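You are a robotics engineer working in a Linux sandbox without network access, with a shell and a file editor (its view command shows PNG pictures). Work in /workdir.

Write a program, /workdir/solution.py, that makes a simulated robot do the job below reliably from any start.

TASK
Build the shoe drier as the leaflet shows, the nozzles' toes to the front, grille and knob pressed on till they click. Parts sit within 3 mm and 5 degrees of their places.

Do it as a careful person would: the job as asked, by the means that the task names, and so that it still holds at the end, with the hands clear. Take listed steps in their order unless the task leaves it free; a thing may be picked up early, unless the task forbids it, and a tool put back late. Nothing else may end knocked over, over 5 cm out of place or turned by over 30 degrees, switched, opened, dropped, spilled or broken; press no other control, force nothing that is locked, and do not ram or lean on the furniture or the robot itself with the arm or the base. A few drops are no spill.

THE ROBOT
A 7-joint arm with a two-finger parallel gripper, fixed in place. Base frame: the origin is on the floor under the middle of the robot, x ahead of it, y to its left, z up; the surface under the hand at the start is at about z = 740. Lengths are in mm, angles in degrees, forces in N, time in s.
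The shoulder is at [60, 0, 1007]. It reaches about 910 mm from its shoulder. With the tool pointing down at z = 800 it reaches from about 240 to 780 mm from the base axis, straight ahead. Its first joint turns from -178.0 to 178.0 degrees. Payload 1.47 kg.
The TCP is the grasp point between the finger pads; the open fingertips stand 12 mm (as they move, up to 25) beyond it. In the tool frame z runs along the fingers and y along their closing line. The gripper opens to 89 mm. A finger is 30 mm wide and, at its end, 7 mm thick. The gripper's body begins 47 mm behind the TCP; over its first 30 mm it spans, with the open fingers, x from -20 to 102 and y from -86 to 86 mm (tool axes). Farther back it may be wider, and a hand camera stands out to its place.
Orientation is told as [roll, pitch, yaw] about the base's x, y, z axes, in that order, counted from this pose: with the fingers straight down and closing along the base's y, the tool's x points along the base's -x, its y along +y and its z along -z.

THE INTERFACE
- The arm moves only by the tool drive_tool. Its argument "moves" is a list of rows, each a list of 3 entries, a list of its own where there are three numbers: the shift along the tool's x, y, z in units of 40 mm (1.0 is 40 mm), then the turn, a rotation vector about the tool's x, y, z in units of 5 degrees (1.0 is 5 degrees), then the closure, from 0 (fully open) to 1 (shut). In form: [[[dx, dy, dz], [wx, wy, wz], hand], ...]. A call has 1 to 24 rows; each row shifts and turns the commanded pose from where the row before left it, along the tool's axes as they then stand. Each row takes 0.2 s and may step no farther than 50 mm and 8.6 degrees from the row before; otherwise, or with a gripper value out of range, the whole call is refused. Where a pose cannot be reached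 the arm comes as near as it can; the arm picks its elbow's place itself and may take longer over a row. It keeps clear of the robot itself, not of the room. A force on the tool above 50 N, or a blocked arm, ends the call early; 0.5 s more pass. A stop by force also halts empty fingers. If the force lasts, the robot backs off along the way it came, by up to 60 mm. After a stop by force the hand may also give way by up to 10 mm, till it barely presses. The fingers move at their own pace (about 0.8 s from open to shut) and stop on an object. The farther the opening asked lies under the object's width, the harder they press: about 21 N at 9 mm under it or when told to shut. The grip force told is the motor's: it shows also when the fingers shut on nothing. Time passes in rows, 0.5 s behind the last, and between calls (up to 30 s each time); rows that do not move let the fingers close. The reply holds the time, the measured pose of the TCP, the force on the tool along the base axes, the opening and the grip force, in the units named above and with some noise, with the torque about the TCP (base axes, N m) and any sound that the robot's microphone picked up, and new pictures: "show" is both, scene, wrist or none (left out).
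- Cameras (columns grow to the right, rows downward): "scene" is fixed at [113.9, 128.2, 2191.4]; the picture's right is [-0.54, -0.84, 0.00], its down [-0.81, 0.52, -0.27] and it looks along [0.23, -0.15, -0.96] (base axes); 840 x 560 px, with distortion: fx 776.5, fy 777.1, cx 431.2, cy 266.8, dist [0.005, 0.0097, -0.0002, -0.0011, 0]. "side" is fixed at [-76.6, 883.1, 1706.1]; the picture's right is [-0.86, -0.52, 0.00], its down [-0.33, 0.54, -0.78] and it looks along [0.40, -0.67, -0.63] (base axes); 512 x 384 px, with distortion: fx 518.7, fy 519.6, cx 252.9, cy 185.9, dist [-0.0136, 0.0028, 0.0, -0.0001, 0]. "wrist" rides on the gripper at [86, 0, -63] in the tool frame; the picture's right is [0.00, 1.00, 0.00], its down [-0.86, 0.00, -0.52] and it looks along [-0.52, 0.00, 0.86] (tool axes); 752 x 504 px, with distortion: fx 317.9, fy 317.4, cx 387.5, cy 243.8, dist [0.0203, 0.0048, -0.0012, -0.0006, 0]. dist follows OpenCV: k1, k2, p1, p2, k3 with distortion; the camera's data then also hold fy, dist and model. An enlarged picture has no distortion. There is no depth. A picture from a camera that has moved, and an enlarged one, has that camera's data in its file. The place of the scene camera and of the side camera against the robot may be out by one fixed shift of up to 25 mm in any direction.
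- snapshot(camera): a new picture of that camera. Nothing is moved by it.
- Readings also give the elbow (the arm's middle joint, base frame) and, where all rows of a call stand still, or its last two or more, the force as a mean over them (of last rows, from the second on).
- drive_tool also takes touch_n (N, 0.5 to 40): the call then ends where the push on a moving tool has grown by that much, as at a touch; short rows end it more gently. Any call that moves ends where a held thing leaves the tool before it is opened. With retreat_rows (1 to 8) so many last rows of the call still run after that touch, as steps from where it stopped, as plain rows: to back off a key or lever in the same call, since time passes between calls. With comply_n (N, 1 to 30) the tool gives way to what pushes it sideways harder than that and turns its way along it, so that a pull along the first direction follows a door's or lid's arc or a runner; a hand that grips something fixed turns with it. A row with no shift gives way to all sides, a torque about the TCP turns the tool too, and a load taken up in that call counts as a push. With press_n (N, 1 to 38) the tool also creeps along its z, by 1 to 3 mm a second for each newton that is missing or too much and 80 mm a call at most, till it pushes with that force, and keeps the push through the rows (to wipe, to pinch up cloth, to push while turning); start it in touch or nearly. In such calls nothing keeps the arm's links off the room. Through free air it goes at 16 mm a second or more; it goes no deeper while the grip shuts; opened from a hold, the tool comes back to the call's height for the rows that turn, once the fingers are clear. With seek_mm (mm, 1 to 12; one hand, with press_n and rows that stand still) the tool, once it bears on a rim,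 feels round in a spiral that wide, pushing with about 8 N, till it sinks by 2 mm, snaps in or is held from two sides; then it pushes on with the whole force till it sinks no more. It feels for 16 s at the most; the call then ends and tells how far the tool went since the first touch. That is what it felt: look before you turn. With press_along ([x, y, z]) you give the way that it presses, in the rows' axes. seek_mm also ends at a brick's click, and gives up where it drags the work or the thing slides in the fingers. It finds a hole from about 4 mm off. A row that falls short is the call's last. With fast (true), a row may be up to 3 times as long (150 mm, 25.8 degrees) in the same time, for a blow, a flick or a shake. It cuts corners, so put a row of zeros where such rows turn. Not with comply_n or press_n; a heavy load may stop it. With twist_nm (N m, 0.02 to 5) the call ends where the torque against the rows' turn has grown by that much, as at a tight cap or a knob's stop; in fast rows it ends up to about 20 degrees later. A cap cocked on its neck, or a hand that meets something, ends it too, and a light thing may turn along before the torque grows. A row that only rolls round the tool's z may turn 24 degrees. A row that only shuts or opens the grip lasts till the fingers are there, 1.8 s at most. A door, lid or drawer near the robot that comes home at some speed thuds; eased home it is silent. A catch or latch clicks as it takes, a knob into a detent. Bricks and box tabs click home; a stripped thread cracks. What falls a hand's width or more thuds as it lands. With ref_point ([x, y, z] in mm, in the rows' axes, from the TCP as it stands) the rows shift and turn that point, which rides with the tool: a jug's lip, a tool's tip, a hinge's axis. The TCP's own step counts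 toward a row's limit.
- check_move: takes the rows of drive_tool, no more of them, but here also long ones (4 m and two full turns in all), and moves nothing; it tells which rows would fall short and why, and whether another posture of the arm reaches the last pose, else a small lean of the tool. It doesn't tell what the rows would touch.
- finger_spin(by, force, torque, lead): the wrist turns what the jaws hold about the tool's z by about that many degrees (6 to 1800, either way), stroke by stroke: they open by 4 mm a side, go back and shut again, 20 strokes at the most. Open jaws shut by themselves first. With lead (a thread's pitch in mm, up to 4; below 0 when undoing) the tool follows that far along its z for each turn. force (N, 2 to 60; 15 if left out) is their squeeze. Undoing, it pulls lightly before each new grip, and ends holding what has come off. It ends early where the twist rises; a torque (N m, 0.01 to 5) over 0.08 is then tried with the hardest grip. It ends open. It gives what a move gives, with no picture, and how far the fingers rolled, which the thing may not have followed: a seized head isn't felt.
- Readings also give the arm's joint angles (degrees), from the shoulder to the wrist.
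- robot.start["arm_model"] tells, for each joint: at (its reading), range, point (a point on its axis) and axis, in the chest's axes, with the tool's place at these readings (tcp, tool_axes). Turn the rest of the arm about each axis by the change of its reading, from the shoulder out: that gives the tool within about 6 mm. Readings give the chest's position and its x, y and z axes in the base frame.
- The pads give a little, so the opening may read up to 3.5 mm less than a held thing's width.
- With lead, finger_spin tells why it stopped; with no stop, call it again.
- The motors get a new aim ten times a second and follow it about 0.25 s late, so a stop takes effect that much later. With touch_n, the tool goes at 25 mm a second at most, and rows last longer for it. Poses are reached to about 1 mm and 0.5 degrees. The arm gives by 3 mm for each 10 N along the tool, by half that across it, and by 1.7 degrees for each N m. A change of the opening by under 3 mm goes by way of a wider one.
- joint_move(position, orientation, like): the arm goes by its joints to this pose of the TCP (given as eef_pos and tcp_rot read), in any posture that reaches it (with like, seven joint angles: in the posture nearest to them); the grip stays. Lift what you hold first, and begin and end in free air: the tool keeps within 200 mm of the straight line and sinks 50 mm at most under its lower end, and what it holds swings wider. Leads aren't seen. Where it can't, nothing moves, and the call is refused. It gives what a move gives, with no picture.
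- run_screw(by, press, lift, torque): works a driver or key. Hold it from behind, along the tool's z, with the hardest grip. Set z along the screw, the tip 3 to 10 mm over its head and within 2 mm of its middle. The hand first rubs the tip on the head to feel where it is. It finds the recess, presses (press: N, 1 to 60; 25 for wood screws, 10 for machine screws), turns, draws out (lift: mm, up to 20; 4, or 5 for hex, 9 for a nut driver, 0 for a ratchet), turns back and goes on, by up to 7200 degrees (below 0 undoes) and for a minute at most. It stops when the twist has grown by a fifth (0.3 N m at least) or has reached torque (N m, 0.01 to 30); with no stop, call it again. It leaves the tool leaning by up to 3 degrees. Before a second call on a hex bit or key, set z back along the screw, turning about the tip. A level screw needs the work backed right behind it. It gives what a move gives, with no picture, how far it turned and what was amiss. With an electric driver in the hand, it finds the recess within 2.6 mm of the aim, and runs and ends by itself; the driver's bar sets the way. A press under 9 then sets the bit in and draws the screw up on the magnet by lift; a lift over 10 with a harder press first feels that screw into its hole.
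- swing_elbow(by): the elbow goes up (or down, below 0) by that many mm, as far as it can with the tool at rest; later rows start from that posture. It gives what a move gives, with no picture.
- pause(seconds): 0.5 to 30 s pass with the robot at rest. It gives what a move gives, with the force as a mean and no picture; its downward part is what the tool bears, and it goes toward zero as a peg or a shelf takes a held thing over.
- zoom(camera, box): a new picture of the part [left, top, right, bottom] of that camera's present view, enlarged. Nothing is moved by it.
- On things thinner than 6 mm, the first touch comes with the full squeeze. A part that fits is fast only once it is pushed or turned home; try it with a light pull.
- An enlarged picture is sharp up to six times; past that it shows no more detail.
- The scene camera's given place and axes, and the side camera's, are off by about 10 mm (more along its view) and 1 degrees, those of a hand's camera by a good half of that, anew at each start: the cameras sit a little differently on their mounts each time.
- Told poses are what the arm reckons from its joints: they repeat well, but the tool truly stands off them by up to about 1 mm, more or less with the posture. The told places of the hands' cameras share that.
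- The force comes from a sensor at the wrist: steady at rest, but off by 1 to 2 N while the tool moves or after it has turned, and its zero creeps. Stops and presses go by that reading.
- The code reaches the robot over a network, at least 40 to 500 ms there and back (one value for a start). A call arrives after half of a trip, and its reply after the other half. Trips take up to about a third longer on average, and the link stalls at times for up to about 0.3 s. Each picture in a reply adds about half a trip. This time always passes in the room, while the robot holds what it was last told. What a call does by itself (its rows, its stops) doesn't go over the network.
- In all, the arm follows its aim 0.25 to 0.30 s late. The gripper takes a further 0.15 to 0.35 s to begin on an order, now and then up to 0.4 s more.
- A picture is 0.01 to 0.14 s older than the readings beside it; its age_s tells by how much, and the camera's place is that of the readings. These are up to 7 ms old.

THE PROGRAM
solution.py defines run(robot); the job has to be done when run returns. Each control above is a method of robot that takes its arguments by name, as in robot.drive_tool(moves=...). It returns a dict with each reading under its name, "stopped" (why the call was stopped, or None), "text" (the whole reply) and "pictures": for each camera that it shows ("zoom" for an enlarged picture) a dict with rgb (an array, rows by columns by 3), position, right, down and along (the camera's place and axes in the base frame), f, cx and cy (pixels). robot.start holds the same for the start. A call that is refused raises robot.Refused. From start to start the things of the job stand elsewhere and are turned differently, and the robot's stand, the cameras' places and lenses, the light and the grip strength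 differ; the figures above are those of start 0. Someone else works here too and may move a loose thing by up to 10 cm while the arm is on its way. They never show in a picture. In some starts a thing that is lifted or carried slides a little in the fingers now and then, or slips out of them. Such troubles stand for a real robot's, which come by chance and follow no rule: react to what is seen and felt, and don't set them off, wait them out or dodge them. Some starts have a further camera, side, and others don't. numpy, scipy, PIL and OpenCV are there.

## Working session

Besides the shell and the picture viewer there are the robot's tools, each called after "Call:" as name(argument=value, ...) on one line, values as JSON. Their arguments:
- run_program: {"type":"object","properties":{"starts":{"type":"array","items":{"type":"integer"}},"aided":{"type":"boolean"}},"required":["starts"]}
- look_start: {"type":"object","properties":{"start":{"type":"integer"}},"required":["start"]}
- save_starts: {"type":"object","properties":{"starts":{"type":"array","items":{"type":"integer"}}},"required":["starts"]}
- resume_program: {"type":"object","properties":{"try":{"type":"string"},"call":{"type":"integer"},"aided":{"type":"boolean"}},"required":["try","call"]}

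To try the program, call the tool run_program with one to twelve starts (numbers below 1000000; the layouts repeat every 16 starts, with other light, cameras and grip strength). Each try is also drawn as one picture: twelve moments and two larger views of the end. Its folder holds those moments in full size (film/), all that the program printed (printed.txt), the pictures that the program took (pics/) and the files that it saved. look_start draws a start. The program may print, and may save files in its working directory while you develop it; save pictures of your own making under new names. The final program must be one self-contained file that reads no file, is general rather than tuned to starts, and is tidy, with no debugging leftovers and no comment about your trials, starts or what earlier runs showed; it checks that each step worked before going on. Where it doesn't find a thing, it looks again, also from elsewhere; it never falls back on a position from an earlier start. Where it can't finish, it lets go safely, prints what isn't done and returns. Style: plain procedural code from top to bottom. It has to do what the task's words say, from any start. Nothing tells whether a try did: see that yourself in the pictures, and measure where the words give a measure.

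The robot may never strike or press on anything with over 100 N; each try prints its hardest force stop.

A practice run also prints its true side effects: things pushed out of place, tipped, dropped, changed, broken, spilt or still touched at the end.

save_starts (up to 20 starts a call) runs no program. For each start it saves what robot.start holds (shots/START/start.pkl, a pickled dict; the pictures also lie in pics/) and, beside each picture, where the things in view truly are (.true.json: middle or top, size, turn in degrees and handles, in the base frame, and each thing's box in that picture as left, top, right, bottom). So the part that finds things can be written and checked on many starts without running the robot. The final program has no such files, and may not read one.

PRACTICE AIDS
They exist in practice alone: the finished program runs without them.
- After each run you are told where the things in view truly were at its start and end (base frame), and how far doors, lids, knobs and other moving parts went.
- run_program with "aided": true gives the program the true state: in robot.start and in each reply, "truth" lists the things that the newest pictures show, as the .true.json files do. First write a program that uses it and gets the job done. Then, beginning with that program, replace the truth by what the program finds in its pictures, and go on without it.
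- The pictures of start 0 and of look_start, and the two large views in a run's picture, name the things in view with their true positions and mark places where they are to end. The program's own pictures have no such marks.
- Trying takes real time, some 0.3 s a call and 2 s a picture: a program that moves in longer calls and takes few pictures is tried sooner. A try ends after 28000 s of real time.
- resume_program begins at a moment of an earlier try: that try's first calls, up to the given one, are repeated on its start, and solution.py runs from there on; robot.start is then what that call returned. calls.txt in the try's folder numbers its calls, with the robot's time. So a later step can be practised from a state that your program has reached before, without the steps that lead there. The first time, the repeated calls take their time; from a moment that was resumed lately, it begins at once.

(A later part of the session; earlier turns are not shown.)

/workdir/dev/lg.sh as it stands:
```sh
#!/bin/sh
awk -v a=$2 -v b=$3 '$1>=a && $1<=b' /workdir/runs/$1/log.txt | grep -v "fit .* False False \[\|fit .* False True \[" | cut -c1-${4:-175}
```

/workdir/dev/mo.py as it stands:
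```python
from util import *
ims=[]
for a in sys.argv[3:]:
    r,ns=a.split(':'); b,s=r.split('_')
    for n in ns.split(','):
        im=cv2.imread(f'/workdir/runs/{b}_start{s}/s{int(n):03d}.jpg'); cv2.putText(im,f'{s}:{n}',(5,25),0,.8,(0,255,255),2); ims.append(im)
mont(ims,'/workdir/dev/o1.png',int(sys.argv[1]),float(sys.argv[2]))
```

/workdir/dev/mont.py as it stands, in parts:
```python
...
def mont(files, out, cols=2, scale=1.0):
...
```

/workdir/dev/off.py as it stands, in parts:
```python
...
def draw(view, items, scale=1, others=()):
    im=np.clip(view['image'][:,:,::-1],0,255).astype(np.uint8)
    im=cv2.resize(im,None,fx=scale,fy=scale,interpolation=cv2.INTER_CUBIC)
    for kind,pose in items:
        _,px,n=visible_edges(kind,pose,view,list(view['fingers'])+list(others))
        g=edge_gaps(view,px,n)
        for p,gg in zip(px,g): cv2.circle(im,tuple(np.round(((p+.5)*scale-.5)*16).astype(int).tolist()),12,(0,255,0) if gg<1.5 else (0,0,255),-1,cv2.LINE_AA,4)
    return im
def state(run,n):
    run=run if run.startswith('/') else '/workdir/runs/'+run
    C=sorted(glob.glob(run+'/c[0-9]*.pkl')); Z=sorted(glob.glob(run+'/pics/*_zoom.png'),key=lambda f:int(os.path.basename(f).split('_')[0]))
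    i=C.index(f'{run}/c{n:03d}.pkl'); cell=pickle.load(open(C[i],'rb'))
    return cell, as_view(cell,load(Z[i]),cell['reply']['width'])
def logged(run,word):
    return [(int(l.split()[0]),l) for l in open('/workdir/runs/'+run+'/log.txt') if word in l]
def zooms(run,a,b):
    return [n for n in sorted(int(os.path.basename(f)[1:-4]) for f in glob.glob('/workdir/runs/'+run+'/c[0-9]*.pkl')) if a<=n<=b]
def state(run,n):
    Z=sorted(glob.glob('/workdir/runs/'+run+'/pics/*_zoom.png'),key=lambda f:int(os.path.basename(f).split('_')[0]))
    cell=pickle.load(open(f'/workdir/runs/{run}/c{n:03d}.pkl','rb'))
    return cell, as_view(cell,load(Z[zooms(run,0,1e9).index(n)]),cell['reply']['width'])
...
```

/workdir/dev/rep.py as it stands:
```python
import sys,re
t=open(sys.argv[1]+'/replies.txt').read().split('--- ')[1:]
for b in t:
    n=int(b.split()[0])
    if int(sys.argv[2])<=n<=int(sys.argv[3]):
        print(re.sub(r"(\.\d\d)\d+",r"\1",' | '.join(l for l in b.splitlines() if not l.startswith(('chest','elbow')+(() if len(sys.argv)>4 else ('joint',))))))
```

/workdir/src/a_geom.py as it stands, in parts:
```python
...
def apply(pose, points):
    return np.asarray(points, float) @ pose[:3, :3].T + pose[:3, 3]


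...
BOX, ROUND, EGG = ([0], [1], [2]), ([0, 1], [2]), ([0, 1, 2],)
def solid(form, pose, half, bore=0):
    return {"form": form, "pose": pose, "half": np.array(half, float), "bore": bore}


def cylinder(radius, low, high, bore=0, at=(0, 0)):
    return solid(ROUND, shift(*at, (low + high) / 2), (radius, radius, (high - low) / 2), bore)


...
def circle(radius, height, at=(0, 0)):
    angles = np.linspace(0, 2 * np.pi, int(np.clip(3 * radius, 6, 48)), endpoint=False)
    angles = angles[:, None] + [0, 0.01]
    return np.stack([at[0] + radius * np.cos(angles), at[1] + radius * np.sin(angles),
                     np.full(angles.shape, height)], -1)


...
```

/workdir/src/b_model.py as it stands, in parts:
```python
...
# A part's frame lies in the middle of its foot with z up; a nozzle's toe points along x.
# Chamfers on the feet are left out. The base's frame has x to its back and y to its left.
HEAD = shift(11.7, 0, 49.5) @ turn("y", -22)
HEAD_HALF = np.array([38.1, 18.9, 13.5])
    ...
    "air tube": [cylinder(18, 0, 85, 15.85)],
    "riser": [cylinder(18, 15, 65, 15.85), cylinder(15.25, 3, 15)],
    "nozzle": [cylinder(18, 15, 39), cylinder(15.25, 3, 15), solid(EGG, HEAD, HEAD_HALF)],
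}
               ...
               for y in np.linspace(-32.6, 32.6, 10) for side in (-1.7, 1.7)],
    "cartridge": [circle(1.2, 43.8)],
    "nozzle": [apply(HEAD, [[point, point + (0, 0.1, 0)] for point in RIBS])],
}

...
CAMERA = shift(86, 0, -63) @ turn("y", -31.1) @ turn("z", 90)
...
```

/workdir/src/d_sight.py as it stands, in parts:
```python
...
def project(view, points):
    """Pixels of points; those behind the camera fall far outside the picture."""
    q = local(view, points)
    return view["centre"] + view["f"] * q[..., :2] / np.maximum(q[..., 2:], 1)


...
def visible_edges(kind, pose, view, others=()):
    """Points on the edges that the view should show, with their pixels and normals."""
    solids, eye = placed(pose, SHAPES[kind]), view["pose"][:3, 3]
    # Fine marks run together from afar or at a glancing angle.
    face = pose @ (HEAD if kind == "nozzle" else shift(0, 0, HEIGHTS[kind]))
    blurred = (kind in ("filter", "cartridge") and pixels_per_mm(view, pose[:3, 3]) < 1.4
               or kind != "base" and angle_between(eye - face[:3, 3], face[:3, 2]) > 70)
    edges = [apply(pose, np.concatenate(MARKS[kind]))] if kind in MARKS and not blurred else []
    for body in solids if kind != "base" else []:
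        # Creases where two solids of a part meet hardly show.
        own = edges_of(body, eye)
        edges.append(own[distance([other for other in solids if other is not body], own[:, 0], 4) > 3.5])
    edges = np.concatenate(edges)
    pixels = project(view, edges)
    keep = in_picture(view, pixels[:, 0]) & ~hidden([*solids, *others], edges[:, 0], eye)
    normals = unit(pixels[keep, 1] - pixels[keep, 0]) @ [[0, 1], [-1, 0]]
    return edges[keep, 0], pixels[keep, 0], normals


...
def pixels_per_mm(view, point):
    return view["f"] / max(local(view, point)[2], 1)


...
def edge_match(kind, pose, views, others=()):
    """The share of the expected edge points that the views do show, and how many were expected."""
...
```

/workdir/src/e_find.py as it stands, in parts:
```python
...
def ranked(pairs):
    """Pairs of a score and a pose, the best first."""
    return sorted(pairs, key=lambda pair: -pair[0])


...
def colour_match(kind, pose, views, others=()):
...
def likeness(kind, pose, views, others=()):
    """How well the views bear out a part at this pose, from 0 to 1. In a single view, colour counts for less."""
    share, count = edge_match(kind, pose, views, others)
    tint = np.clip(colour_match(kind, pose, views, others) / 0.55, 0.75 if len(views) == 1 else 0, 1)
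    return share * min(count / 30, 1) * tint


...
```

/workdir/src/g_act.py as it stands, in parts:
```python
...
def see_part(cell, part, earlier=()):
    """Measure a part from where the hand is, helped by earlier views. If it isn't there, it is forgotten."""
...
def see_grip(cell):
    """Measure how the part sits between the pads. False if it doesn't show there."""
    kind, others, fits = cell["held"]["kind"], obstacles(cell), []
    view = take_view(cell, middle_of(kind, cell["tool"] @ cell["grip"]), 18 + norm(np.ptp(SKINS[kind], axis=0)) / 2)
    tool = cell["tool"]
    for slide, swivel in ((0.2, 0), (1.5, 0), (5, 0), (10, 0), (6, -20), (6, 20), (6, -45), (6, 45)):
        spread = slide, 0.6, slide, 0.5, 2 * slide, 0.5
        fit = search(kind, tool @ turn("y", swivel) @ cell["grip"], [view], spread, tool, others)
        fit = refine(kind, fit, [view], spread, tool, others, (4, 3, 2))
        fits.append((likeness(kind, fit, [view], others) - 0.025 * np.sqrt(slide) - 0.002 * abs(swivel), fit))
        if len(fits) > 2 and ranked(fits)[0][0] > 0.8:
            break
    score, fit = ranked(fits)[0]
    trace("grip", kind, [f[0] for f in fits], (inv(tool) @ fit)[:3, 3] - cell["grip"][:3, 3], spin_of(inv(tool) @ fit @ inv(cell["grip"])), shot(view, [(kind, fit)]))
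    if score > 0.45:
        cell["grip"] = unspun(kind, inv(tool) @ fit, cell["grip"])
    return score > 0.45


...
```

View /workdir/runs/018_start33/film.png

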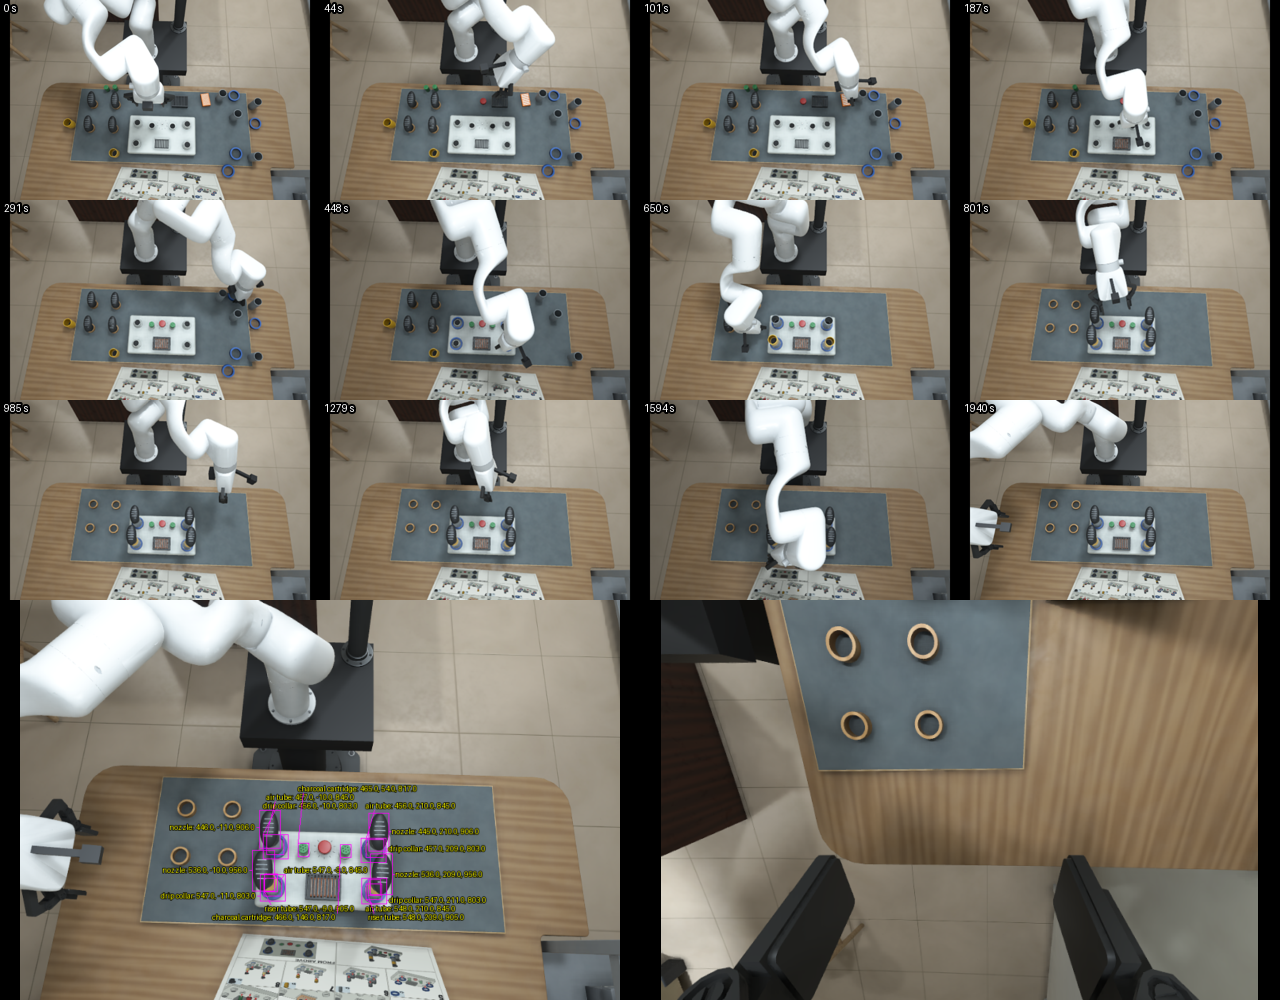

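```bash
cd /workdir && sh dev/lg.sh 018_start39 420 512 160 | grep -v " fit \|stray"; echo; sh dev/lg.sh 018_start44 415 480 160 | grep -v " fit \|stray"; echo;  sh dev/lg.sh 018_start38 548 720 160 | grep -v " fit \|stray"
```

```text
422  663.1 grip riser [0.87 0.86 0.82] [ 0.24 -0.05 -0.43] [ 0.05 -0.22  0.11] s073.jpg
424  668.1 lowered [-0.57 -0.15  0.24] [-0.80 -0.60 0.60] True
427  671.5 see riser 0.76 [ 0.1  -1.73  0.  ] 0.02 s074.jpg
427  671.5 PLAN 14 riser [463.69 261.6  767.9 ] 4.91 55.00 False
435  683.6 see riser 1.00 [-0.18 -0.48 -0.  ] 0.18 s075.jpg
439  691.1 closed 35.50 36.00 [ 0.03 -0.07  0.22] [-0.13  0.21  0.33] [0.60 -0.40 0.40] 26.40
441  693.3 grip riser [0.96 0.95 0.93] [-0.51 -0.94  0.1 ] [ 1.07 -0.52  0.05] s076.jpg
443  698.2 STOPPED refused it found no way there; nothing moved
446  703.8 grip riser [0.73 0.71 0.68 0.64 0.62 0.66 0.14 0.23] [0.36 0.45 0.66] [-0.05  0.68 -0.46] s077.jpg
447  703.8 seat air tube 0.88 110 [-2.33 -0.36 -0.14] [-0.12 -0.1  -0.  ] s078.jpg
449  709.5 lowered [ 0.37 -0.72 15.1 ] [0.00 0.50 0.90] True
452  712.7 grip riser [0.72 0.75 0.72 0.71 0.64 0.88] [14.5   0.03 15.24] [-0.3  19.28  0.25] s079.jpg
454  715.7 grip riser [0.97 0.97 0.89] [ 0.67 -0.28  0.15] [0.22 0.39 0.14] s080.jpg
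455  715.7 seat air tube 0.25 8 [-3.34 -6.15 -0.45] [-0.   -0.04  0.  ] s081.jpg
457  721.3 lowered [ 0.3  -0.27 14.15] [-0.20 -0.30 1.30] True
458  738.6 sought 10.26
461  741.9 grip riser [0.99 0.95 0.94] [-0.04 -0.44  0.37] [ 0.29 -0.18  0.4 ] s082.jpg
462  741.9 seat air tube 0.76 38 [ 3.03 -0.16  0.31] [-0.04  0.01 -0.  ] s083.jpg
464  747.5 lowered [ 0.46 -0.77 13.57] [0.30 0.10 0.90] True
465  765.0 sought 9.86
466  767.2 FAILED
471  775.4 grip riser [0.88 0.93 0.88] [-1.54 -0.48  1.9 ] [0.07 0.27 0.11] s084.jpg
473  780.9 lowered [-0.04 -0.74 -3.72] [0.10 -0.70 -0.10] False
476  784.2 see riser 0.23 [25.26  8.14 16.  ] 49.35 s085.jpg
489  799.2 in seat riser 0.00
489  799.2 ROUND 3 {}
489  799.2 PLAN 14 riser [582.93 308.84 749.9 ] 0.00 0.00 False
497  809.5 see riser 0.99 [-0.19  0.18 -0.  ] 0.00 s086.jpg
501  816.5 closed 35.20 36.00 [0.16 0.26 0.82] [ 0.2 -0.1  0.1] [-0.10 -0.30 0.30] 25.80
503  818.5 grip riser [0.98 0.96 0.94] [-0.28 -0.02  0.05] [-0.4  -0.01 -0.64] s087.jpg
507  824.0 grip riser [0.97 0.95 0.92] [-0.03 -0.03  0.02] [0.04 0.03 0.32] s088.jpg
508  824.0 seat air tube 0.91 128 [ 0.25  0.4  -0.4 ] [ 0.07 -0.07 -0.  ] s089.jpg
510  831.0 lowered [0.16 0.41 0.57] [-1.20 0.00 5.20] False

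415  611.1 see air tube 0.99 [ 1.   0.1 -0. ] 0.00 s068.jpg
415  611.1 LEFT 12 1.01 0.00
415  611.1 PLAN 13 riser [ 538.4  -353.55  749.25] 0.00 0.00 False
423  623.6 see riser 0.99 [-0.09 -0.72 -0.  ] 0.00 s069.jpg
427  630.2 closed 36.00 36.00 [-0.05 -0.46  0.47] [-0.  -0.   0.4] [-0.10 0.30 0.10] 27.70
429  632.3 grip riser [0.89 0.87 0.84] [-0.81 -0.22  0.17] [ 1.01 -0.85 -0.18] s070.jpg
433  638.4 grip riser [0.93 0.92 0.89] [ 0.06  0.12 -0.02] [-0.13  0.01  0.4 ] s071.jpg
434  638.4 seat air tube 0.92 125 [ 0.56  0.35 -0.27] [-0.06 -0.03 -0.  ] s072.jpg
436  644.9 lowered [ 0.6  -0.29 -0.07] [-2.00 -0.40 4.70] False
439  648.3 see riser 1.00 [ 0.47 -0.59  0.  ] 0.00 s073.jpg
439  648.3 LEFT 13 0.75 0.00
439  648.3 PLAN 14 riser [ 708.67 -266.34  757.25] 11.54 110.00 True
447  666.0 see riser 0.80 [ 1.22  1.83 -0.  ] 0.29 s074.jpg
451  672.4 closed 35.10 36.00 [0.29 0.36 0.14] [-0.15 -0.1  -0.11] [0.00 0.00 -0.30] 27.60
453  674.5 grip riser [0.80 0.79 0.76 0.74 0.64 0.82] [-1.81  0.75 -3.84] [ 0.1  19.5  -0.31] s075.jpg
453  674.5 NO TOOL
453  674.5 FAILED
454  676.5 NO TOOL
459  686.6 grip riser [0.93 0.91 0.89] [0.05 0.08 0.04] [ 0.22 -0.03  0.07] s076.jpg
461  691.2 lowered [ 0.99  0.35 -0.74] [-0.10 -0.20 0.20] True
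464  694.2 see riser 0.85 [-1.05 -7.6   0.79] 0.70 s077.jpg
477  709.3 ROUND 3 {}
477  709.3 PLAN 14 riser [399.67 244.72 768.04] 7.71 55.00 False

552  788.3 see nozzle 0.83 [ 0.33 -0.2   0.  ] 0.00 s090.jpg
556  794.7 closed 34.80 36 [-0.18 -0.96  0.55] [-0.04 -0.4  -0.18] [0.00 -0.80 0.60] 26.20
559  799.7 FAILED
572  811.2 GONE nozzle [ 375.87 -277.89  749.48] 0.05 s091.jpg
572  811.2 in seat nozzle 0.00
572  811.2 ROUND 3 {}
572  811.2 PLAN 17 nozzle [ 365.83 -295.61  765.56] 12.57 57.87 True
580  834.5 see nozzle 0.98 [ 0.88 -0.4   1.93] 4.07 s092.jpg
584  841.0 closed 72.00 75 [0.06 0.21 0.08] [0.2  0.51 0.26] [0.20 -0.60 1.40] 22.00
586  843.0 grip nozzle [0.92 0.90 0.89] [-0.13  0.13  0.12] [-0.32  0.34 -0.32] s093.jpg
586  843.0 NO TOOL
586  843.0 FAILED
591  850.0 grip nozzle [0.79 0.85 0.82] [-0.31 -0.82  2.52] [0.31 2.95 0.98] s094.jpg
593  854.4 lowered [-0.02 -0.08 -0.22] [-0.10 -0.10 0.50] True
596  857.4 see nozzle 0.80 [-2.1   1.05 -0.  ] 0.00 s095.jpg
609  870.3 ROUND 3 {}
609  870.3 PLAN 17 nozzle [ 609.32 -228.5   749.48] 0.17 0.00 False
617  878.9 see nozzle 0.90 [ 0.55 -1.63 -0.  ] 0.00 s096.jpg
621  885.5 closed 34.80 36 [ 0.15 -0.14  0.21] [ 0.1  -0.    0.25] [-0.30 0.00 0.30] 27.30
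623  887.5 grip nozzle [0.88 0.95 0.94] [-1.85  0.22  1.55] [-0.03  0.23  0.38] s097.jpg
627  892.0 grip nozzle [0.99 0.91 0.89] [ 0.04 -0.01 -0.01] [0.34 0.2  0.31] s098.jpg
628  892.0 seat riser 0.98 125 [ 0.23 -0.41 -0.31] [-0.05 -0.01  0.  ] s099.jpg
630  898.2 lowered [-0.13  0.01 -1.15] [-0.20 0.00 1.80] False
633  901.4 see nozzle 0.94 [ 1.68  0.14 -0.  ] 0.00 s100.jpg
633  901.4 LEFT 17 1.69 1.25
633  901.4 PLAN 18 nozzle [ 535.24 -145.76  781.54] 21.16 110.00 True
641  920.6 see nozzle 0.81 [-4.13 -0.61  5.45] 8.93 s101.jpg
645  927.5 closed 35.70 36 [ 0.5   0.05 -0.33] [-0.02 -0.05  0.03] [0.10 0.30 -0.30] 27.30
647  929.3 grip nozzle [0.62 0.60 0.71 0.61 0.61 0.50 0.40 0.54] [-5.58  0.27  8.43] [-0.34 -5.72 -0.48] s102.jpg
652  936.9 grip nozzle [0.74 0.74 0.72 0.70 0.71 0.65 0.23 0.48] [-0.08 -0.06  0.  ] [ 1.13 -0.03  0.52] s103.jpg
654  941.2 lowered [ 0.01  0.38 -3.33] [0.00 0.00 -0.10] False
657  944.2 see nozzle 0.66 [2.24 0.01 1.1 ] 8.91 s104.jpg
657  944.2 PLAN 18 nozzle [465.51 362.92 769.82] 19.04 110.00 True
665  963.6 see nozzle 0.77 [ 4.25  8.99 -3.93] 13.85 s105.jpg
669  970.4 closed 35.70 36 [ 1.16 -1.02  0.4 ] [ 0.22 -0.1  -0.29] [-0.10 0.00 0.20] 27.90
671  972.4 grip nozzle [0.49 0.61 0.67 0.65 0.59 0.71 0.22 0.68] [  3.45  -0.78 -11.33] [ 0.48 17.22 -0.12] s106.jpg
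672  974.4 FAILED
687  990.7 in seat nozzle 0.00
687  990.7 ROUND 3 {}
687  990.7 PLAN 18 nozzle [476.82 375.3  768.72] 12.78 49.03 True
695 1009.6 see nozzle 0.78 [ 0.12 -0.41 -4.04] 6.52 s107.jpg
695 1009.6 NO: the part is not as planned
695 1009.6 FAILED
708 1023.1 ROUND 3 {}
708 1023.1 PLAN 18 nozzle [476.94 374.89 764.68] 13.04 40.58 True
716 1032.6 see nozzle 0.85 [ 0.59  0.08 -0.  ] 0.57 s108.jpg
720 1038.7 closed 72.00 75 [ 0.09 -0.22  0.54] [-0.21  0.04 -0.2 ] [0.40 -0.10 0.30] 24.00
```

```bash
cd /workdir/dev && python mo.py 4 0.48 018_39:76,77,79,80,82,84 018_44:75,76 018_38:101,102,104,105,106,107,108,109; cd ..; python dev/rep.py runs/018_start39 441 452 | cut -c1-210;  python dev/rep.py runs/018_start38 669 675 | cut -c1-260
```

```text
441 zoom rows=0 {'camera': 'wrist', 'box': [178, 188, 597, 469]} | 1.80 times; it has an f, cx and cy of its own
442 drive_tool rows=5 {} | time: 695.9 | eef_pos: [482.5, 271.8, 992.6] | tcp_rot: [-1.4, -35.0, -149.2] | force: [0.2, -0.1, 0.0] | torque: [0.01, 0.0, -0.04] | width: 35.5 | gripper_force: 25.8
443 joint_move rows=0 {'position': [677.72, 291.57, 1059.04], 'orientation': [-41.68, 36.33, -156.14], 'like': [-7.43, 27.23, 26.64, 84.82, 45.10, 54.48, -45.91]} | time: 698.2 | eef_pos: [678.0, 291.5, 1059.7]
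444 drive_tool rows=15 {} | time: 702.3 | eef_pos: [677.9, -59.4, 1012.6] | tcp_rot: [0.5, 55.1, -179.5] | force: [-0.7, 0.2, 0.4] | torque: [-0.03, 0.01, -0.05] | width: 35.5 | gripper_force: 25.7
445 drive_tool rows=2 {} | time: 703.8 | eef_pos: [677.9, -58.8, 985.5] | tcp_rot: [1.3, 55.3, -178.8] | force: [-0.1, 0.2, 0.0] | torque: [-0.02, 0.02, -0.04] | width: 35.5 | gripper_force: 25.3
446 zoom rows=0 {'camera': 'wrist', 'box': [177, 188, 595, 469]} | 1.80 times; it has an f, cx and cy of its own
447 zoom rows=0 {'camera': 'wrist', 'box': [0, 0, 752, 504]} | 1.01 times; it has an f, cx and cy of its own
448 drive_tool rows=7 {'touch_n': 8} | time: 707.4 | eef_pos: [675.6, -60.6, 953.3] | tcp_rot: [0.1, 54.5, -180.0] | force: [0.2, -0.2, 0.1] | torque: [-0.01, 0.04, 0.0] | width: 35.5 | gripper_force: 25.9
449 drive_tool rows=14 {'touch_n': 6} | time: 709.5 | eef_pos: [675.8, -60.5, 951.0] | tcp_rot: [0.6, 55.0, -179.6] | force: [0.0, 0.5, 0.9] | torque: [-0.04, 0.04, -0.07] | width: 35.5 | gripper_force: 26.3 | 
450 drive_tool rows=6 {} | time: 711.5 | eef_pos: [675.0, -59.6, 985.4] | tcp_rot: [0.5, 54.9, -179.6] | force: [-0.6, 0.7, -0.5] | torque: [-0.06, -0.07, -0.09] | width: 35.5 | gripper_force: 25.9
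451 drive_tool rows=1 {} | time: 712.7 | eef_pos: [678.2, -59.2, 986.3] | tcp_rot: [0.3, 54.4, -179.7] | force: [-0.4, 0.1, -0.8] | torque: [-0.01, -0.06, -0.02] | width: 35.5 | gripper_force: 25.6
452 zoom rows=0 {'camera': 'wrist', 'box': [178, 188, 596, 468]} | 1.81 times; it has an f, cx and cy of its own
669 drive_tool rows=2 {} | time: 970.4 | eef_pos: [466.1, 365.8, 786.4] | tcp_rot: [7.8, -22.4, -115.6] | force: [-0.1, 0.0, 0.2] | mean force: [-0.13, 0.0, 0.22] | torque: [0.01, 0.0, -0.01] | width: 35.7 | gripper_force: 27.9
670 drive_tool rows=7 {} | time: 972.4 | eef_pos: [459.2, 369.6, 845.5] | tcp_rot: [7.8, -22.4, -115.6] | force: [-0.1, 0.0, -0.8] | torque: [-0.01, -0.01, 0.02] | width: 35.7 | gripper_force: 28.1
671 zoom rows=0 {'camera': 'wrist', 'box': [137, 168, 638, 504]} | 1.51 times; it has an f, cx and cy of its own
672 drive_tool rows=4 {} | time: 974.4 | eef_pos: [457.7, 352.4, 817.8] | tcp_rot: [12.7, -34.1, -116.4] | force: [0.0, -0.7, 0.2] | torque: [0.1, -0.01, -0.01] | width: 24.3 | gripper_force: 0.0
673 drive_tool rows=1 {} | time: 975.8 | eef_pos: [457.8, 352.4, 817.8] | tcp_rot: [12.7, -34.1, -116.4] | force: [-0.1, -0.6, -0.1] | mean force: [-0.17, -0.52, 0.04] | torque: [0.07, -0.03, 0.01] | width: 48.3 | gripper_force: 0.1
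674 drive_tool rows=6 {} | time: 977.6 | eef_pos: [447.3, 356.6, 877.3] | tcp_rot: [12.7, -34.1, -116.4] | force: [-0.4, -0.7, -0.2] | torque: [0.07, -0.07, 0.02] | width: 48.3 | gripper_force: 0.0
675 drive_tool rows=1 {} | time: 979.0 | eef_pos: [447.5, 356.5, 876.3] | tcp_rot: [12.7, -34.1, -116.4] | force: [-0.3, -0.6, 0.0] | mean force: [-0.35, -0.46, -0.05] | torque: [0.07, -0.04, 0.01] | width: 88.5 | gripper_force: 0.0
```

View /workdir/dev/o1.png

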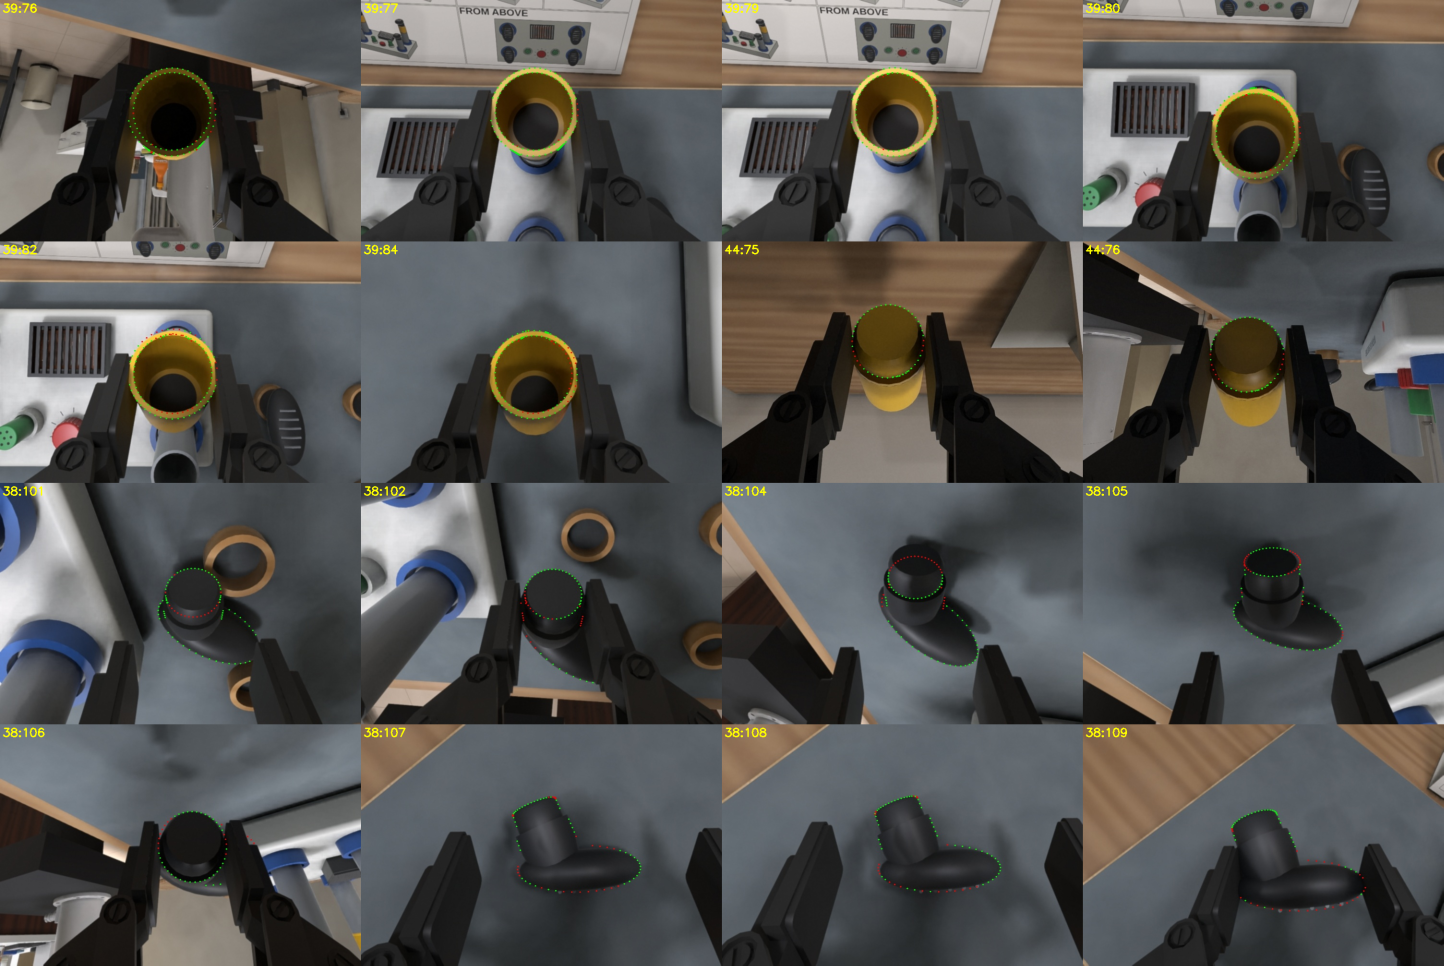

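```bash
cd /workdir && python - <<'E'
import glob,re
import numpy as np
for f in sorted(glob.glob('runs/01[58]_start*/log.txt')):
    for l in open(f):
        if ' grip ' in l:
            m=re.findall(r'\[([^\]]*)\]',l); v=[np.array(x.split(),float) for x in m]
            if abs(v[2][1])>3.5 or np.linalg.norm(v[1])>6: print(f[5:16],l.split()[0],l.split()[3],v[0].round(2),v[1].round(0),v[2][1])
E
cd dev; cat > t27.py <<'E'
from off import *
ims=[]
for run,n in (('017_start50',81),('017_start2',85),('018_start39',446),('018_start44',453),('018_start39',422),('018_start38',665)):
    c,v=state(run,n)
    P=c['held'] or [p for p in c['parts'] if p['place'] is None][0]; pose=c['tool']@c['grip'] if c['held'] else P['pose']
    ctr=project(v,apply(pose,(0,0,10))).astype(int); im=np.clip(v['image'][:,:,::-1]*(2 if P['kind']=='nozzle' else 1),0,255).astype(np.uint8)
    im=cv2.copyMakeBorder(im,120,120,120,120,0)[ctr[1]:ctr[1]+240,ctr[0]:ctr[0]+240]; ims.append(cv2.resize(im,None,fx=2,fy=2,interpolation=cv2.INTER_CUBIC)); print(2*pixels_per_mm(v,apply(pose,(0,0,3))))
mont(ims,'o1.png',3,1)
E
python t27.py
```

```text
015_start22 468 riser [0.69 0.51 0.94] [ 2. -2.  6.] 4.35
015_start26 454 riser [0.75 0.78 0.93] [2. 0. 5.] 4.04
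015_start27 527 nozzle [0.68 0.81 0.78] [1. 0. 0.] 4.09
015_start28 473 riser [0.31 0.67 0.64 0.85] [ 4. -0.  7.] 5.62
018_start38 647 nozzle [0.62 0.6  0.71 0.61 0.61 0.5  0.4  0.54] [-6.  0.  8.] -5.72
018_start38 671 nozzle [0.49 0.61 0.67 0.65 0.59 0.71 0.22 0.68] [  3.  -1. -11.] 17.22
018_start39 452 riser [0.72 0.75 0.72 0.71 0.64 0.88] [14.  0. 15.] 19.28
018_start44 453 riser [0.8  0.79 0.76 0.74 0.64 0.82] [-2.  1. -4.] 19.5
8.101167704371523
8.2081257451289
6.751233254080075
9.588812661532563
8.092268534602557
7.43836498699929
```

View /workdir/dev/o1.png

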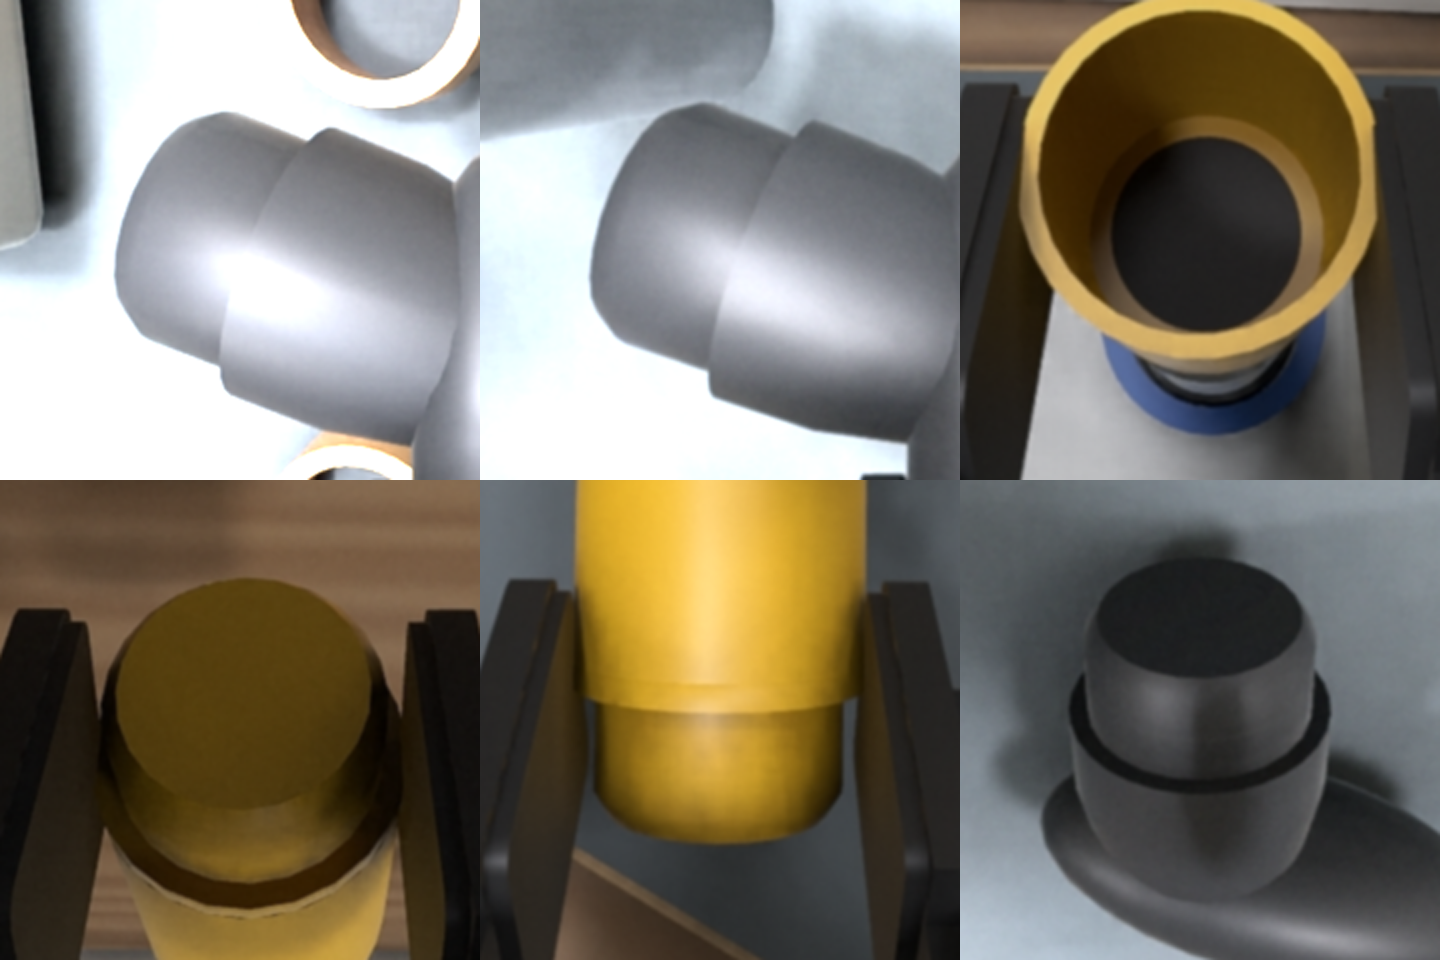

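```bash
cd /workdir/dev && cat > t28.py <<'E'
import off
from off import *
import re
off.trace=lambda *a: off.__dict__.update(LAST=a)
rows={}
for run in sys.argv[1:]:
    for n,l in logged(run,' grip ')+logged(run,' see '):
        w,kind=l.split()[2:4]
        if kind not in('riser','nozzle'): continue
        c,v=state(run,n); off.take_view=lambda *a: v; c['tool']=v['told']@inv(CAMERA)
        if w=='grip':
            old=max(map(float,re.findall(r'\[([^\]]*)\]',l)[0].split())); g=c['grip']; see_grip(c); new=max(off.LAST[2]); d=off.LAST[3]; a=off.LAST[4][1]
            od=np.array(re.findall(r'\[([^\]]*)\]',l)[1].split(),float)
        else:
            P=min((p for p in c['parts'] if p['kind']==kind and p['place'] is None),key=lambda p:norm(p['pose'][:3,3]-c['tool'][:3,3]))
            pre=[state(run,zooms(run,0,n-1)[-1])[1]] if not logged(run,f'{n:3d} '+l[4:11]+'LEFT') and state(run,zooms(run,0,n-1)[-1])[0]['held'] is None else []
            old=float(l.split()[4]); see_part(c,P,pre); new=off.LAST[2]; d=off.LAST[3]; a=off.LAST[4]; od=np.array(re.findall(r'\[([^\]]*)\]',l)[0].split(),float)
        rows.setdefault((w,kind),[]).append((old,new,norm(od),norm(d)))
        if abs(new-old)>0.1 or norm(d-od)>2 or new<.75: print(run,n,w,kind,old,round(new,2),od.round(1),d.round(1),round(a,1))
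for k,v in rows.items(): print(k,len(v),np.mean(v,0).round(3))
E
cd ..; python - <<'E'
p='src/b_model.py'; s=open(p).read()
s=s.replace('''# Chamfers on the feet are left out. The base's frame has x to its back and y to its left.
''','''# The base's frame has x to its back and y to its left.
PLUG = [cylinder(15.25, 3.5, 15), cylinder(13.25, 0, 3.5)]
''')
s=s.replace('''cylinder(18, 15, 65, 15.85), cylinder(15.25, 3, 15)]''','''cylinder(18, 15, 65, 15.85), *PLUG]''')
s=s.replace('''[cylinder(18, 15, 39), cylinder(15.25, 3, 15), solid(EGG, HEAD, HEAD_HALF)]''','''[cylinder(18, 15, 39), solid(EGG, HEAD, HEAD_HALF), *PLUG]''')
s=s.replace('''    "cartridge": [circle(1.2, 43.8)],
''','''    "cartridge": [circle(1.2, 43.8)],
    "riser": [circle(12.85, 17.5)],
''')
open(p,'w').write(s)
p='src/d_sight.py'; s=open(p).read()
s=s.replace("own[:, 0], 4) > 3.5]","own[:, 0], 4) > 2.6]")
open(p,'w').write(s)
p='src/g_act.py'; s=open(p).read()
s=s.replace('''        if len(fits) > 2 and ranked(fits)[0][0] > 0.8:
''','''        if len(fits) > 2 and ranked(fits)[0][0] > (0.8 if slide == 5 else 0.55):
''')
open(p,'w').write(s)
p='src/e_find.py'; s=open(p).read()
s=s.replace('''    """How well the views bear out a part at this pose, from 0 to 1. In a single view, colour counts for less."""
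    share, count = edge_match(kind, pose, views, others)
    tint = np.clip(colour_match(kind, pose, views, others) / 0.55, 0.75 if len(views) == 1 else 0, 1)
''','''    """How well the views bear out a part at this pose, from 0 to 1."""
    share, count = edge_match(kind, pose, views, others)
    # Colour counts for less in a single view, and for the grille, which shows what is under it.
    least = 0.75 if len(views) == 1 or kind == "grille" else 0
    tint = np.clip(colour_match(kind, pose, views, others) / 0.55, least, 1)
''')
open(p,'w').write(s)
E
cd dev; export OMP_NUM_THREADS=1; python t28.py 018_start38 018_start39 018_start44 018_start50 > a.txt & python t28.py 018_start28 018_start42 018_start43 018_start45 017_start2 017_start34 > b.txt; wait; cat a.txt b.txt
```

```text
018_start38 459 grip riser 0.95 0.82 [1.6 0.3 2.8] [0.6 0.3 0.7] 0.8
018_start38 480 grip nozzle 0.93 0.81 [-0.9  0.2  0.8] [-1.1  0.3  0.8] -0.0
018_start38 510 grip nozzle 0.85 0.74 [-1.5  0.2 -0.1] [-2.   0.4  0.7] -1.7
018_start38 534 grip nozzle 0.84 0.72 [-0.7  0.3  1.5] [-0.1  0.2  0.1] -0.1
018_start38 623 grip nozzle 0.95 0.81 [-1.8  0.2  1.6] [-1.9  0.2  1.4] -0.1
018_start38 627 grip nozzle 0.99 0.81 [ 0. -0. -0.] [-0.2 -0.   0.3] 0.4
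018_start38 647 grip nozzle 0.71 0.84 [-5.6  0.3  8.4] [0.2 0.1 0.1] -0.1
018_start38 652 grip nozzle 0.74 0.84 [-0.1 -0.1  0. ] [ 4.8 -0.1 -7.5] 5.1
018_start38 671 grip nozzle 0.71 0.82 [  3.4  -0.8 -11.3] [-1.8  0.3 -1.3] 5.4
018_start38 722 grip nozzle 0.69 0.64 [ 0.4 -1.   0.5] [ 1.5 -0.7 -2.1] 7.2
018_start38 726 grip nozzle 0.75 0.7 [-0.2 -0.1  0.2] [ 0.4  0.1 -1.8] 7.2
018_start38 745 grip nozzle 0.97 0.84 [-1.3  0.1  1.2] [-1.4  0.1  1.1] 1.1
018_start38 749 grip nozzle 0.95 0.79 [-0.   0.1  0. ] [-0.1 -0.  -0.1] -0.3
018_start38 641 see nozzle 0.81 0.96 [-4.1 -0.6  5.4] [-4.6 -0.6  4.3] 8.1
018_start38 657 see nozzle 0.66 0.96 [2.2 0.  1.1] [ 4.8  7.7 -1. ] 2.4
018_start38 665 see nozzle 0.77 0.98 [ 4.2  9.  -3.9] [ 3.   7.7 -1.8] 8.3
018_start38 695 see nozzle 0.78 0.76 [ 0.1 -0.4 -4. ] [-0.8 -1.3 -2.1] 1.3
018_start38 716 see nozzle 0.85 0.75 [ 0.6  0.1 -0. ] [-0.7 -0.9  2.6] 7.1
018_start39 418 grip riser 0.78 0.92 [ 0.4 -0.3 -0. ] [ 0.5 -0.3 -0.2] -0.2
018_start39 446 grip riser 0.73 0.74 [0.4 0.4 0.7] [0.4 0.4 0.5] 0.6
018_start39 452 grip riser 0.88 0.73 [14.5  0.  15.2] [-0.4 -0.3 -0.9] -0.9
018_start39 454 grip riser 0.97 0.86 [ 0.7 -0.3  0.2] [-14.8  -0.2 -16. ] -20.2
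018_start39 461 grip riser 0.99 0.75 [-0.  -0.4  0.4] [-1.1  0.   1.9] 0.2
018_start39 471 grip riser 0.93 0.9 [-1.5 -0.5  1.9] [-18.4  -0.1 -21.7] -26.2
018_start39 531 grip nozzle 0.96 0.84 [-0.1  0.  -0. ] [-0.   0.2 -0.1] -0.4
018_start39 412 see riser 0.76 0.9 [ 0.9 -0.2  0. ] [ 0.9 -0.2  0. ] 0.1
018_start39 427 see riser 0.76 0.92 [ 0.1 -1.7  0. ] [ 0.1 -1.8  0. ] 0.0
018_start39 476 see riser 0.23 0.18 [25.3  8.1 16. ] [26.2  2.2 15.7] 49.7
018_start44 453 grip riser 0.82 0.89 [-1.8  0.8 -3.8] [-0.4  0.7  0.2] 0.5
018_start44 459 grip riser 0.93 0.68 [0.  0.1 0. ] [ 0.3  0.2 -2.7] 5.0
018_start44 491 grip riser 0.73 0.92 [-0.   0.1  0.2] [-0.7 -0.1  0.7] -0.2
018_start44 495 grip riser 0.75 0.91 [-0.3  0.4  0.5] [-0.5  0.3  0.6] -1.2
018_start44 515 grip nozzle 0.92 0.82 [-0.4  0.5  0.4] [-0.6  0.5  0.4] -0.2
018_start44 567 grip nozzle 0.92 0.81 [-0.3 -0.   0.3] [-0.   0.1  0.1] 0.1
018_start44 447 see riser 0.8 0.98 [ 1.2  1.8 -0. ] [ 2.2  1.7 -0. ] 0.3
018_start44 464 see riser 0.85 0.99 [-1.  -7.6  0.8] [-1.2 -8.1  0.2] 0.7
018_start44 485 see riser 0.75 0.93 [-0.2  0.1 -0. ] [-0.2 -0.  -0. ] 0.1
018_start50 473 grip nozzle 0.93 0.81 [-0.1 -0.4  0.2] [-0.1 -0.5  0.2] -0.2
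018_start50 497 grip nozzle 0.92 0.8 [-0.8 -0.5  1.6] [-0.3 -0.5  0.4] 0.1
018_start50 501 grip nozzle 0.92 0.82 [-0.   0.2  0. ] [ 0.2 -0.  -0.1] -0.0
018_start50 545 grip nozzle 0.7 0.85 [0.1 0.3 1.3] [0.5 0.5 0.9] -0.2
018_start50 549 grip nozzle 0.7 0.85 [-0.4 -0.2  0.3] [ 0.2  0.1 -0.2] 0.3
018_start50 568 grip nozzle 0.78 0.7 [-1.   0.6  2.1] [ 0.2  0.1 -0.8] 6.4
018_start50 572 grip nozzle 0.86 0.77 [ 0.2  0.  -0.2] [ 0.8 -0.3 -2.3] 9.5
018_start50 539 see nozzle 0.74 0.71 [ 1.4  1.8 -0. ] [ 1.5 -0.7 -0. ] 1.1
018_start50 554 see nozzle 0.72 0.77 [ 2.  -1.7 -0. ] [ 1.   0.2 -2.4] 1.8
018_start50 562 see nozzle 0.73 0.79 [-0.9  2.3 -2.2] [-2.6  2.1 -0. ] 0.2
('grip', 'riser') 26 [0.91 0.9  1.57 2.55]
('grip', 'nozzle') 44 [0.86 0.81 1.3  1.13]
('see', 'riser') 22 [0.9  0.93 2.41 2.45]
('see', 'nozzle') 46 [0.92 0.93 1.75 1.73]
018_start28 453 grip riser 0.74 0.73 [0.1 0.1 0. ] [0.3 0.1 0.1] 0.2
018_start28 546 grip nozzle 0.95 0.84 [-0.2 -0.1  0.1] [-0.  -0.1  0.1] 0.1
018_start42 421 grip riser 0.85 0.73 [ 0.8 -0.2  4.6] [-0.3  0.5  0.4] -0.5
018_start42 425 grip riser 0.99 0.89 [ 0.1  0.8 -0.1] [-1.5  0.8 -3.7] -3.4
018_start42 431 grip riser 0.98 0.85 [0.3 0.4 0.8] [0.4 0.6 0.8] 0.2
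018_start42 452 grip nozzle 0.91 0.77 [-0.3  0.4  0.1] [-0.6  0.5  0.6] 0.1
018_start42 456 grip nozzle 0.88 0.78 [-0.1 -0.   0. ] [ 0.  -0.1  0. ] 0.1
018_start42 476 grip nozzle 0.84 0.72 [-0.3  0.2 -0.2] [-0.5  0.4 -0.1] -0.4
018_start42 480 grip nozzle 0.88 0.76 [0.  0.1 0.1] [0.1 0.2 0.2] 0.3
018_start42 504 grip nozzle 0.91 0.74 [ 0.5 -0.1 -1. ] [ 0.2  0.1 -0.1] -0.1
018_start42 528 grip nozzle 0.84 0.75 [-0.1 -0.   0.2] [-0.  -0.1  0.3] 0.4
018_start43 492 grip nozzle 0.96 0.82 [-0.6  0.4 -0.1] [-0.8  0.5 -0.2] -0.3
018_start43 496 grip nozzle 0.99 0.83 [ 0.2  0.  -0. ] [ 0.1  0.  -0.3] -0.0
018_start43 516 grip nozzle 0.93 0.78 [-0.   0.4  0.3] [-0.2  0.5  0. ] -0.4
018_start43 520 grip nozzle 0.93 0.76 [ 0.1 -0.  -0. ] [-0.2  0.  -0.2] -0.3
018_start43 540 grip nozzle 0.96 0.82 [-0.3  0.4 -0.1] [-0.6  0.4 -0. ] -0.2
018_start43 544 grip nozzle 0.96 0.78 [-0.1 -0.1  0.3] [-0.2 -0.  -0.1] -0.3
018_start43 564 grip nozzle 0.9 0.79 [-0.4  0.5  0. ] [-0.2  0.8 -0.2] 0.3
018_start43 568 grip nozzle 0.89 0.75 [0.2 0.1 1.8] [1.  0.  1.2] 5.5
018_start45 468 grip nozzle 0.9 0.8 [-0.4  0.4  0.1] [-0.5  0.5  0.1] -0.1
018_start45 472 grip nozzle 0.92 0.81 [ 0.1 -0.1 -0.1] [ 0.1 -0.  -0.2] 0.2
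018_start45 492 grip nozzle 0.89 0.79 [-0.3  0.3  1.2] [0.  0.3 0.1] 0.2
018_start45 496 grip nozzle 0.94 0.82 [ 0.  -0.1  0. ] [-0.1 -0.1 -0.1] -0.4
018_start45 516 grip nozzle 0.9 0.75 [-0.8  0.3  1.2] [-0.5  0.3  0.2] -0.0
018_start45 520 grip nozzle 0.92 0.82 [ 0.2 -0.  -0.1] [0.1 0.1 0. ] 0.1
017_start2 81 grip nozzle 0.79 0.72 [-0.8 -1.1 -0.1] [-1.3  0.1  0.7] 1.2
017_start2 85 grip nozzle 0.88 0.71 [-0.3 -0.2  0.5] [-0.9  1.   1.3] -0.2
017_start2 75 see nozzle 0.8 0.74 [ 0.2  0.2 -2.1] [ 0.4 -1.6 -0. ] 0.6
017_start2 90 see nozzle 0.81 0.76 [-0.2  4.2 -3.4] [-0.9  2.  -0. ] 0.5
017_start34 81 grip nozzle 0.82 0.67 [-0.  -0.8 -0.1] [-0.6  0.9  0.6] 1.9
017_start34 86 grip nozzle 0.8 0.66 [-0.7 -0.4  1. ] [-1.4  1.3  1.6] 0.5
017_start34 75 see nozzle 0.82 0.65 [ 0.2 -0.5 -2.9] [ 0.6 -2.5 -0. ] 1.1
017_start34 91 see nozzle 0.75 0.68 [-0.6  2.7 -5.2] [-0.9  1.  -2.5] 1.4
('grip', 'riser') 19 [0.94 0.91 0.6  0.58]
('grip', 'nozzle') 40 [0.9  0.8  0.58 0.64]
('see', 'riser') 18 [0.96 0.95 0.76 0.76]
('see', 'nozzle') 40 [0.94 0.93 1.42 1.17]
```

```bash
cd /workdir/dev && cat > t29.py <<'E'
import off
from off import *
off.trace=lambda *a: off.__dict__.update(LAST=a)
ims=[]
for arg in sys.argv[1:]:
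    r,n=arg.split(':'); run=r.replace('_','_start'); n=int(n)
    c,v=state(run,n); off.take_view=lambda *a: v; c['tool']=v['told']@inv(CAMERA)
    if c['held']: see_grip(c); P=c['held']; pose=c['tool']@c['grip']
    else:
        P=min((p for p in c['parts'] if p['place'] is None),key=lambda p:norm(p['pose'][:3,3]-apply(c['tool'],(0,0,60)))); see_part(c,P); pose=P['pose']
    print(arg,np.round(off.LAST[2],2),np.round(off.LAST[3],1),np.round(off.LAST[4],1))
    v=dict(v,image=v['image']*(1.6 if P['kind']=='nozzle' else 1))
    ctr=(project(v,apply(pose,(8,0,33)))*1.4).astype(int); im=cv2.copyMakeBorder(draw(v,[(P['kind'],pose)],1.4),240,240,240,240,0)[ctr[1]:ctr[1]+480,ctr[0]:ctr[0]+480]; ims.append(im)
mont(ims,'o1.png',3,1)
E
python t29.py 018_42:504 018_43:568 017_34:81 018_38:722 018_50:572 018_39:446
```

```text
018_42:504 [0.74 0.73 0.72 0.68] [ 0.2  0.1 -0.1] [-0.1 -0.1  0.3]
018_43:568 [0.64 0.75 0.75 0.38] [1.  0.  1.2] [-0.4  5.5  0.7]
017_34:81 [0.41 0.67 0.65 0.62] [-0.6  0.9  0.6] [-0.1  1.9  1.4]
018_38:722 [0.51 0.64 0.58 0.57] [ 1.5 -0.7 -2.1] [ 0.3  7.2 -1. ]
018_50:572 [0.43 0.62 0.73 0.77] [ 0.8 -0.3 -2.3] [-0.1  9.5  0. ]
018_39:446 [0.74 0.72 0.69 0.67] [0.4 0.4 0.5] [ 0.6  0.6 -0.8]
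```

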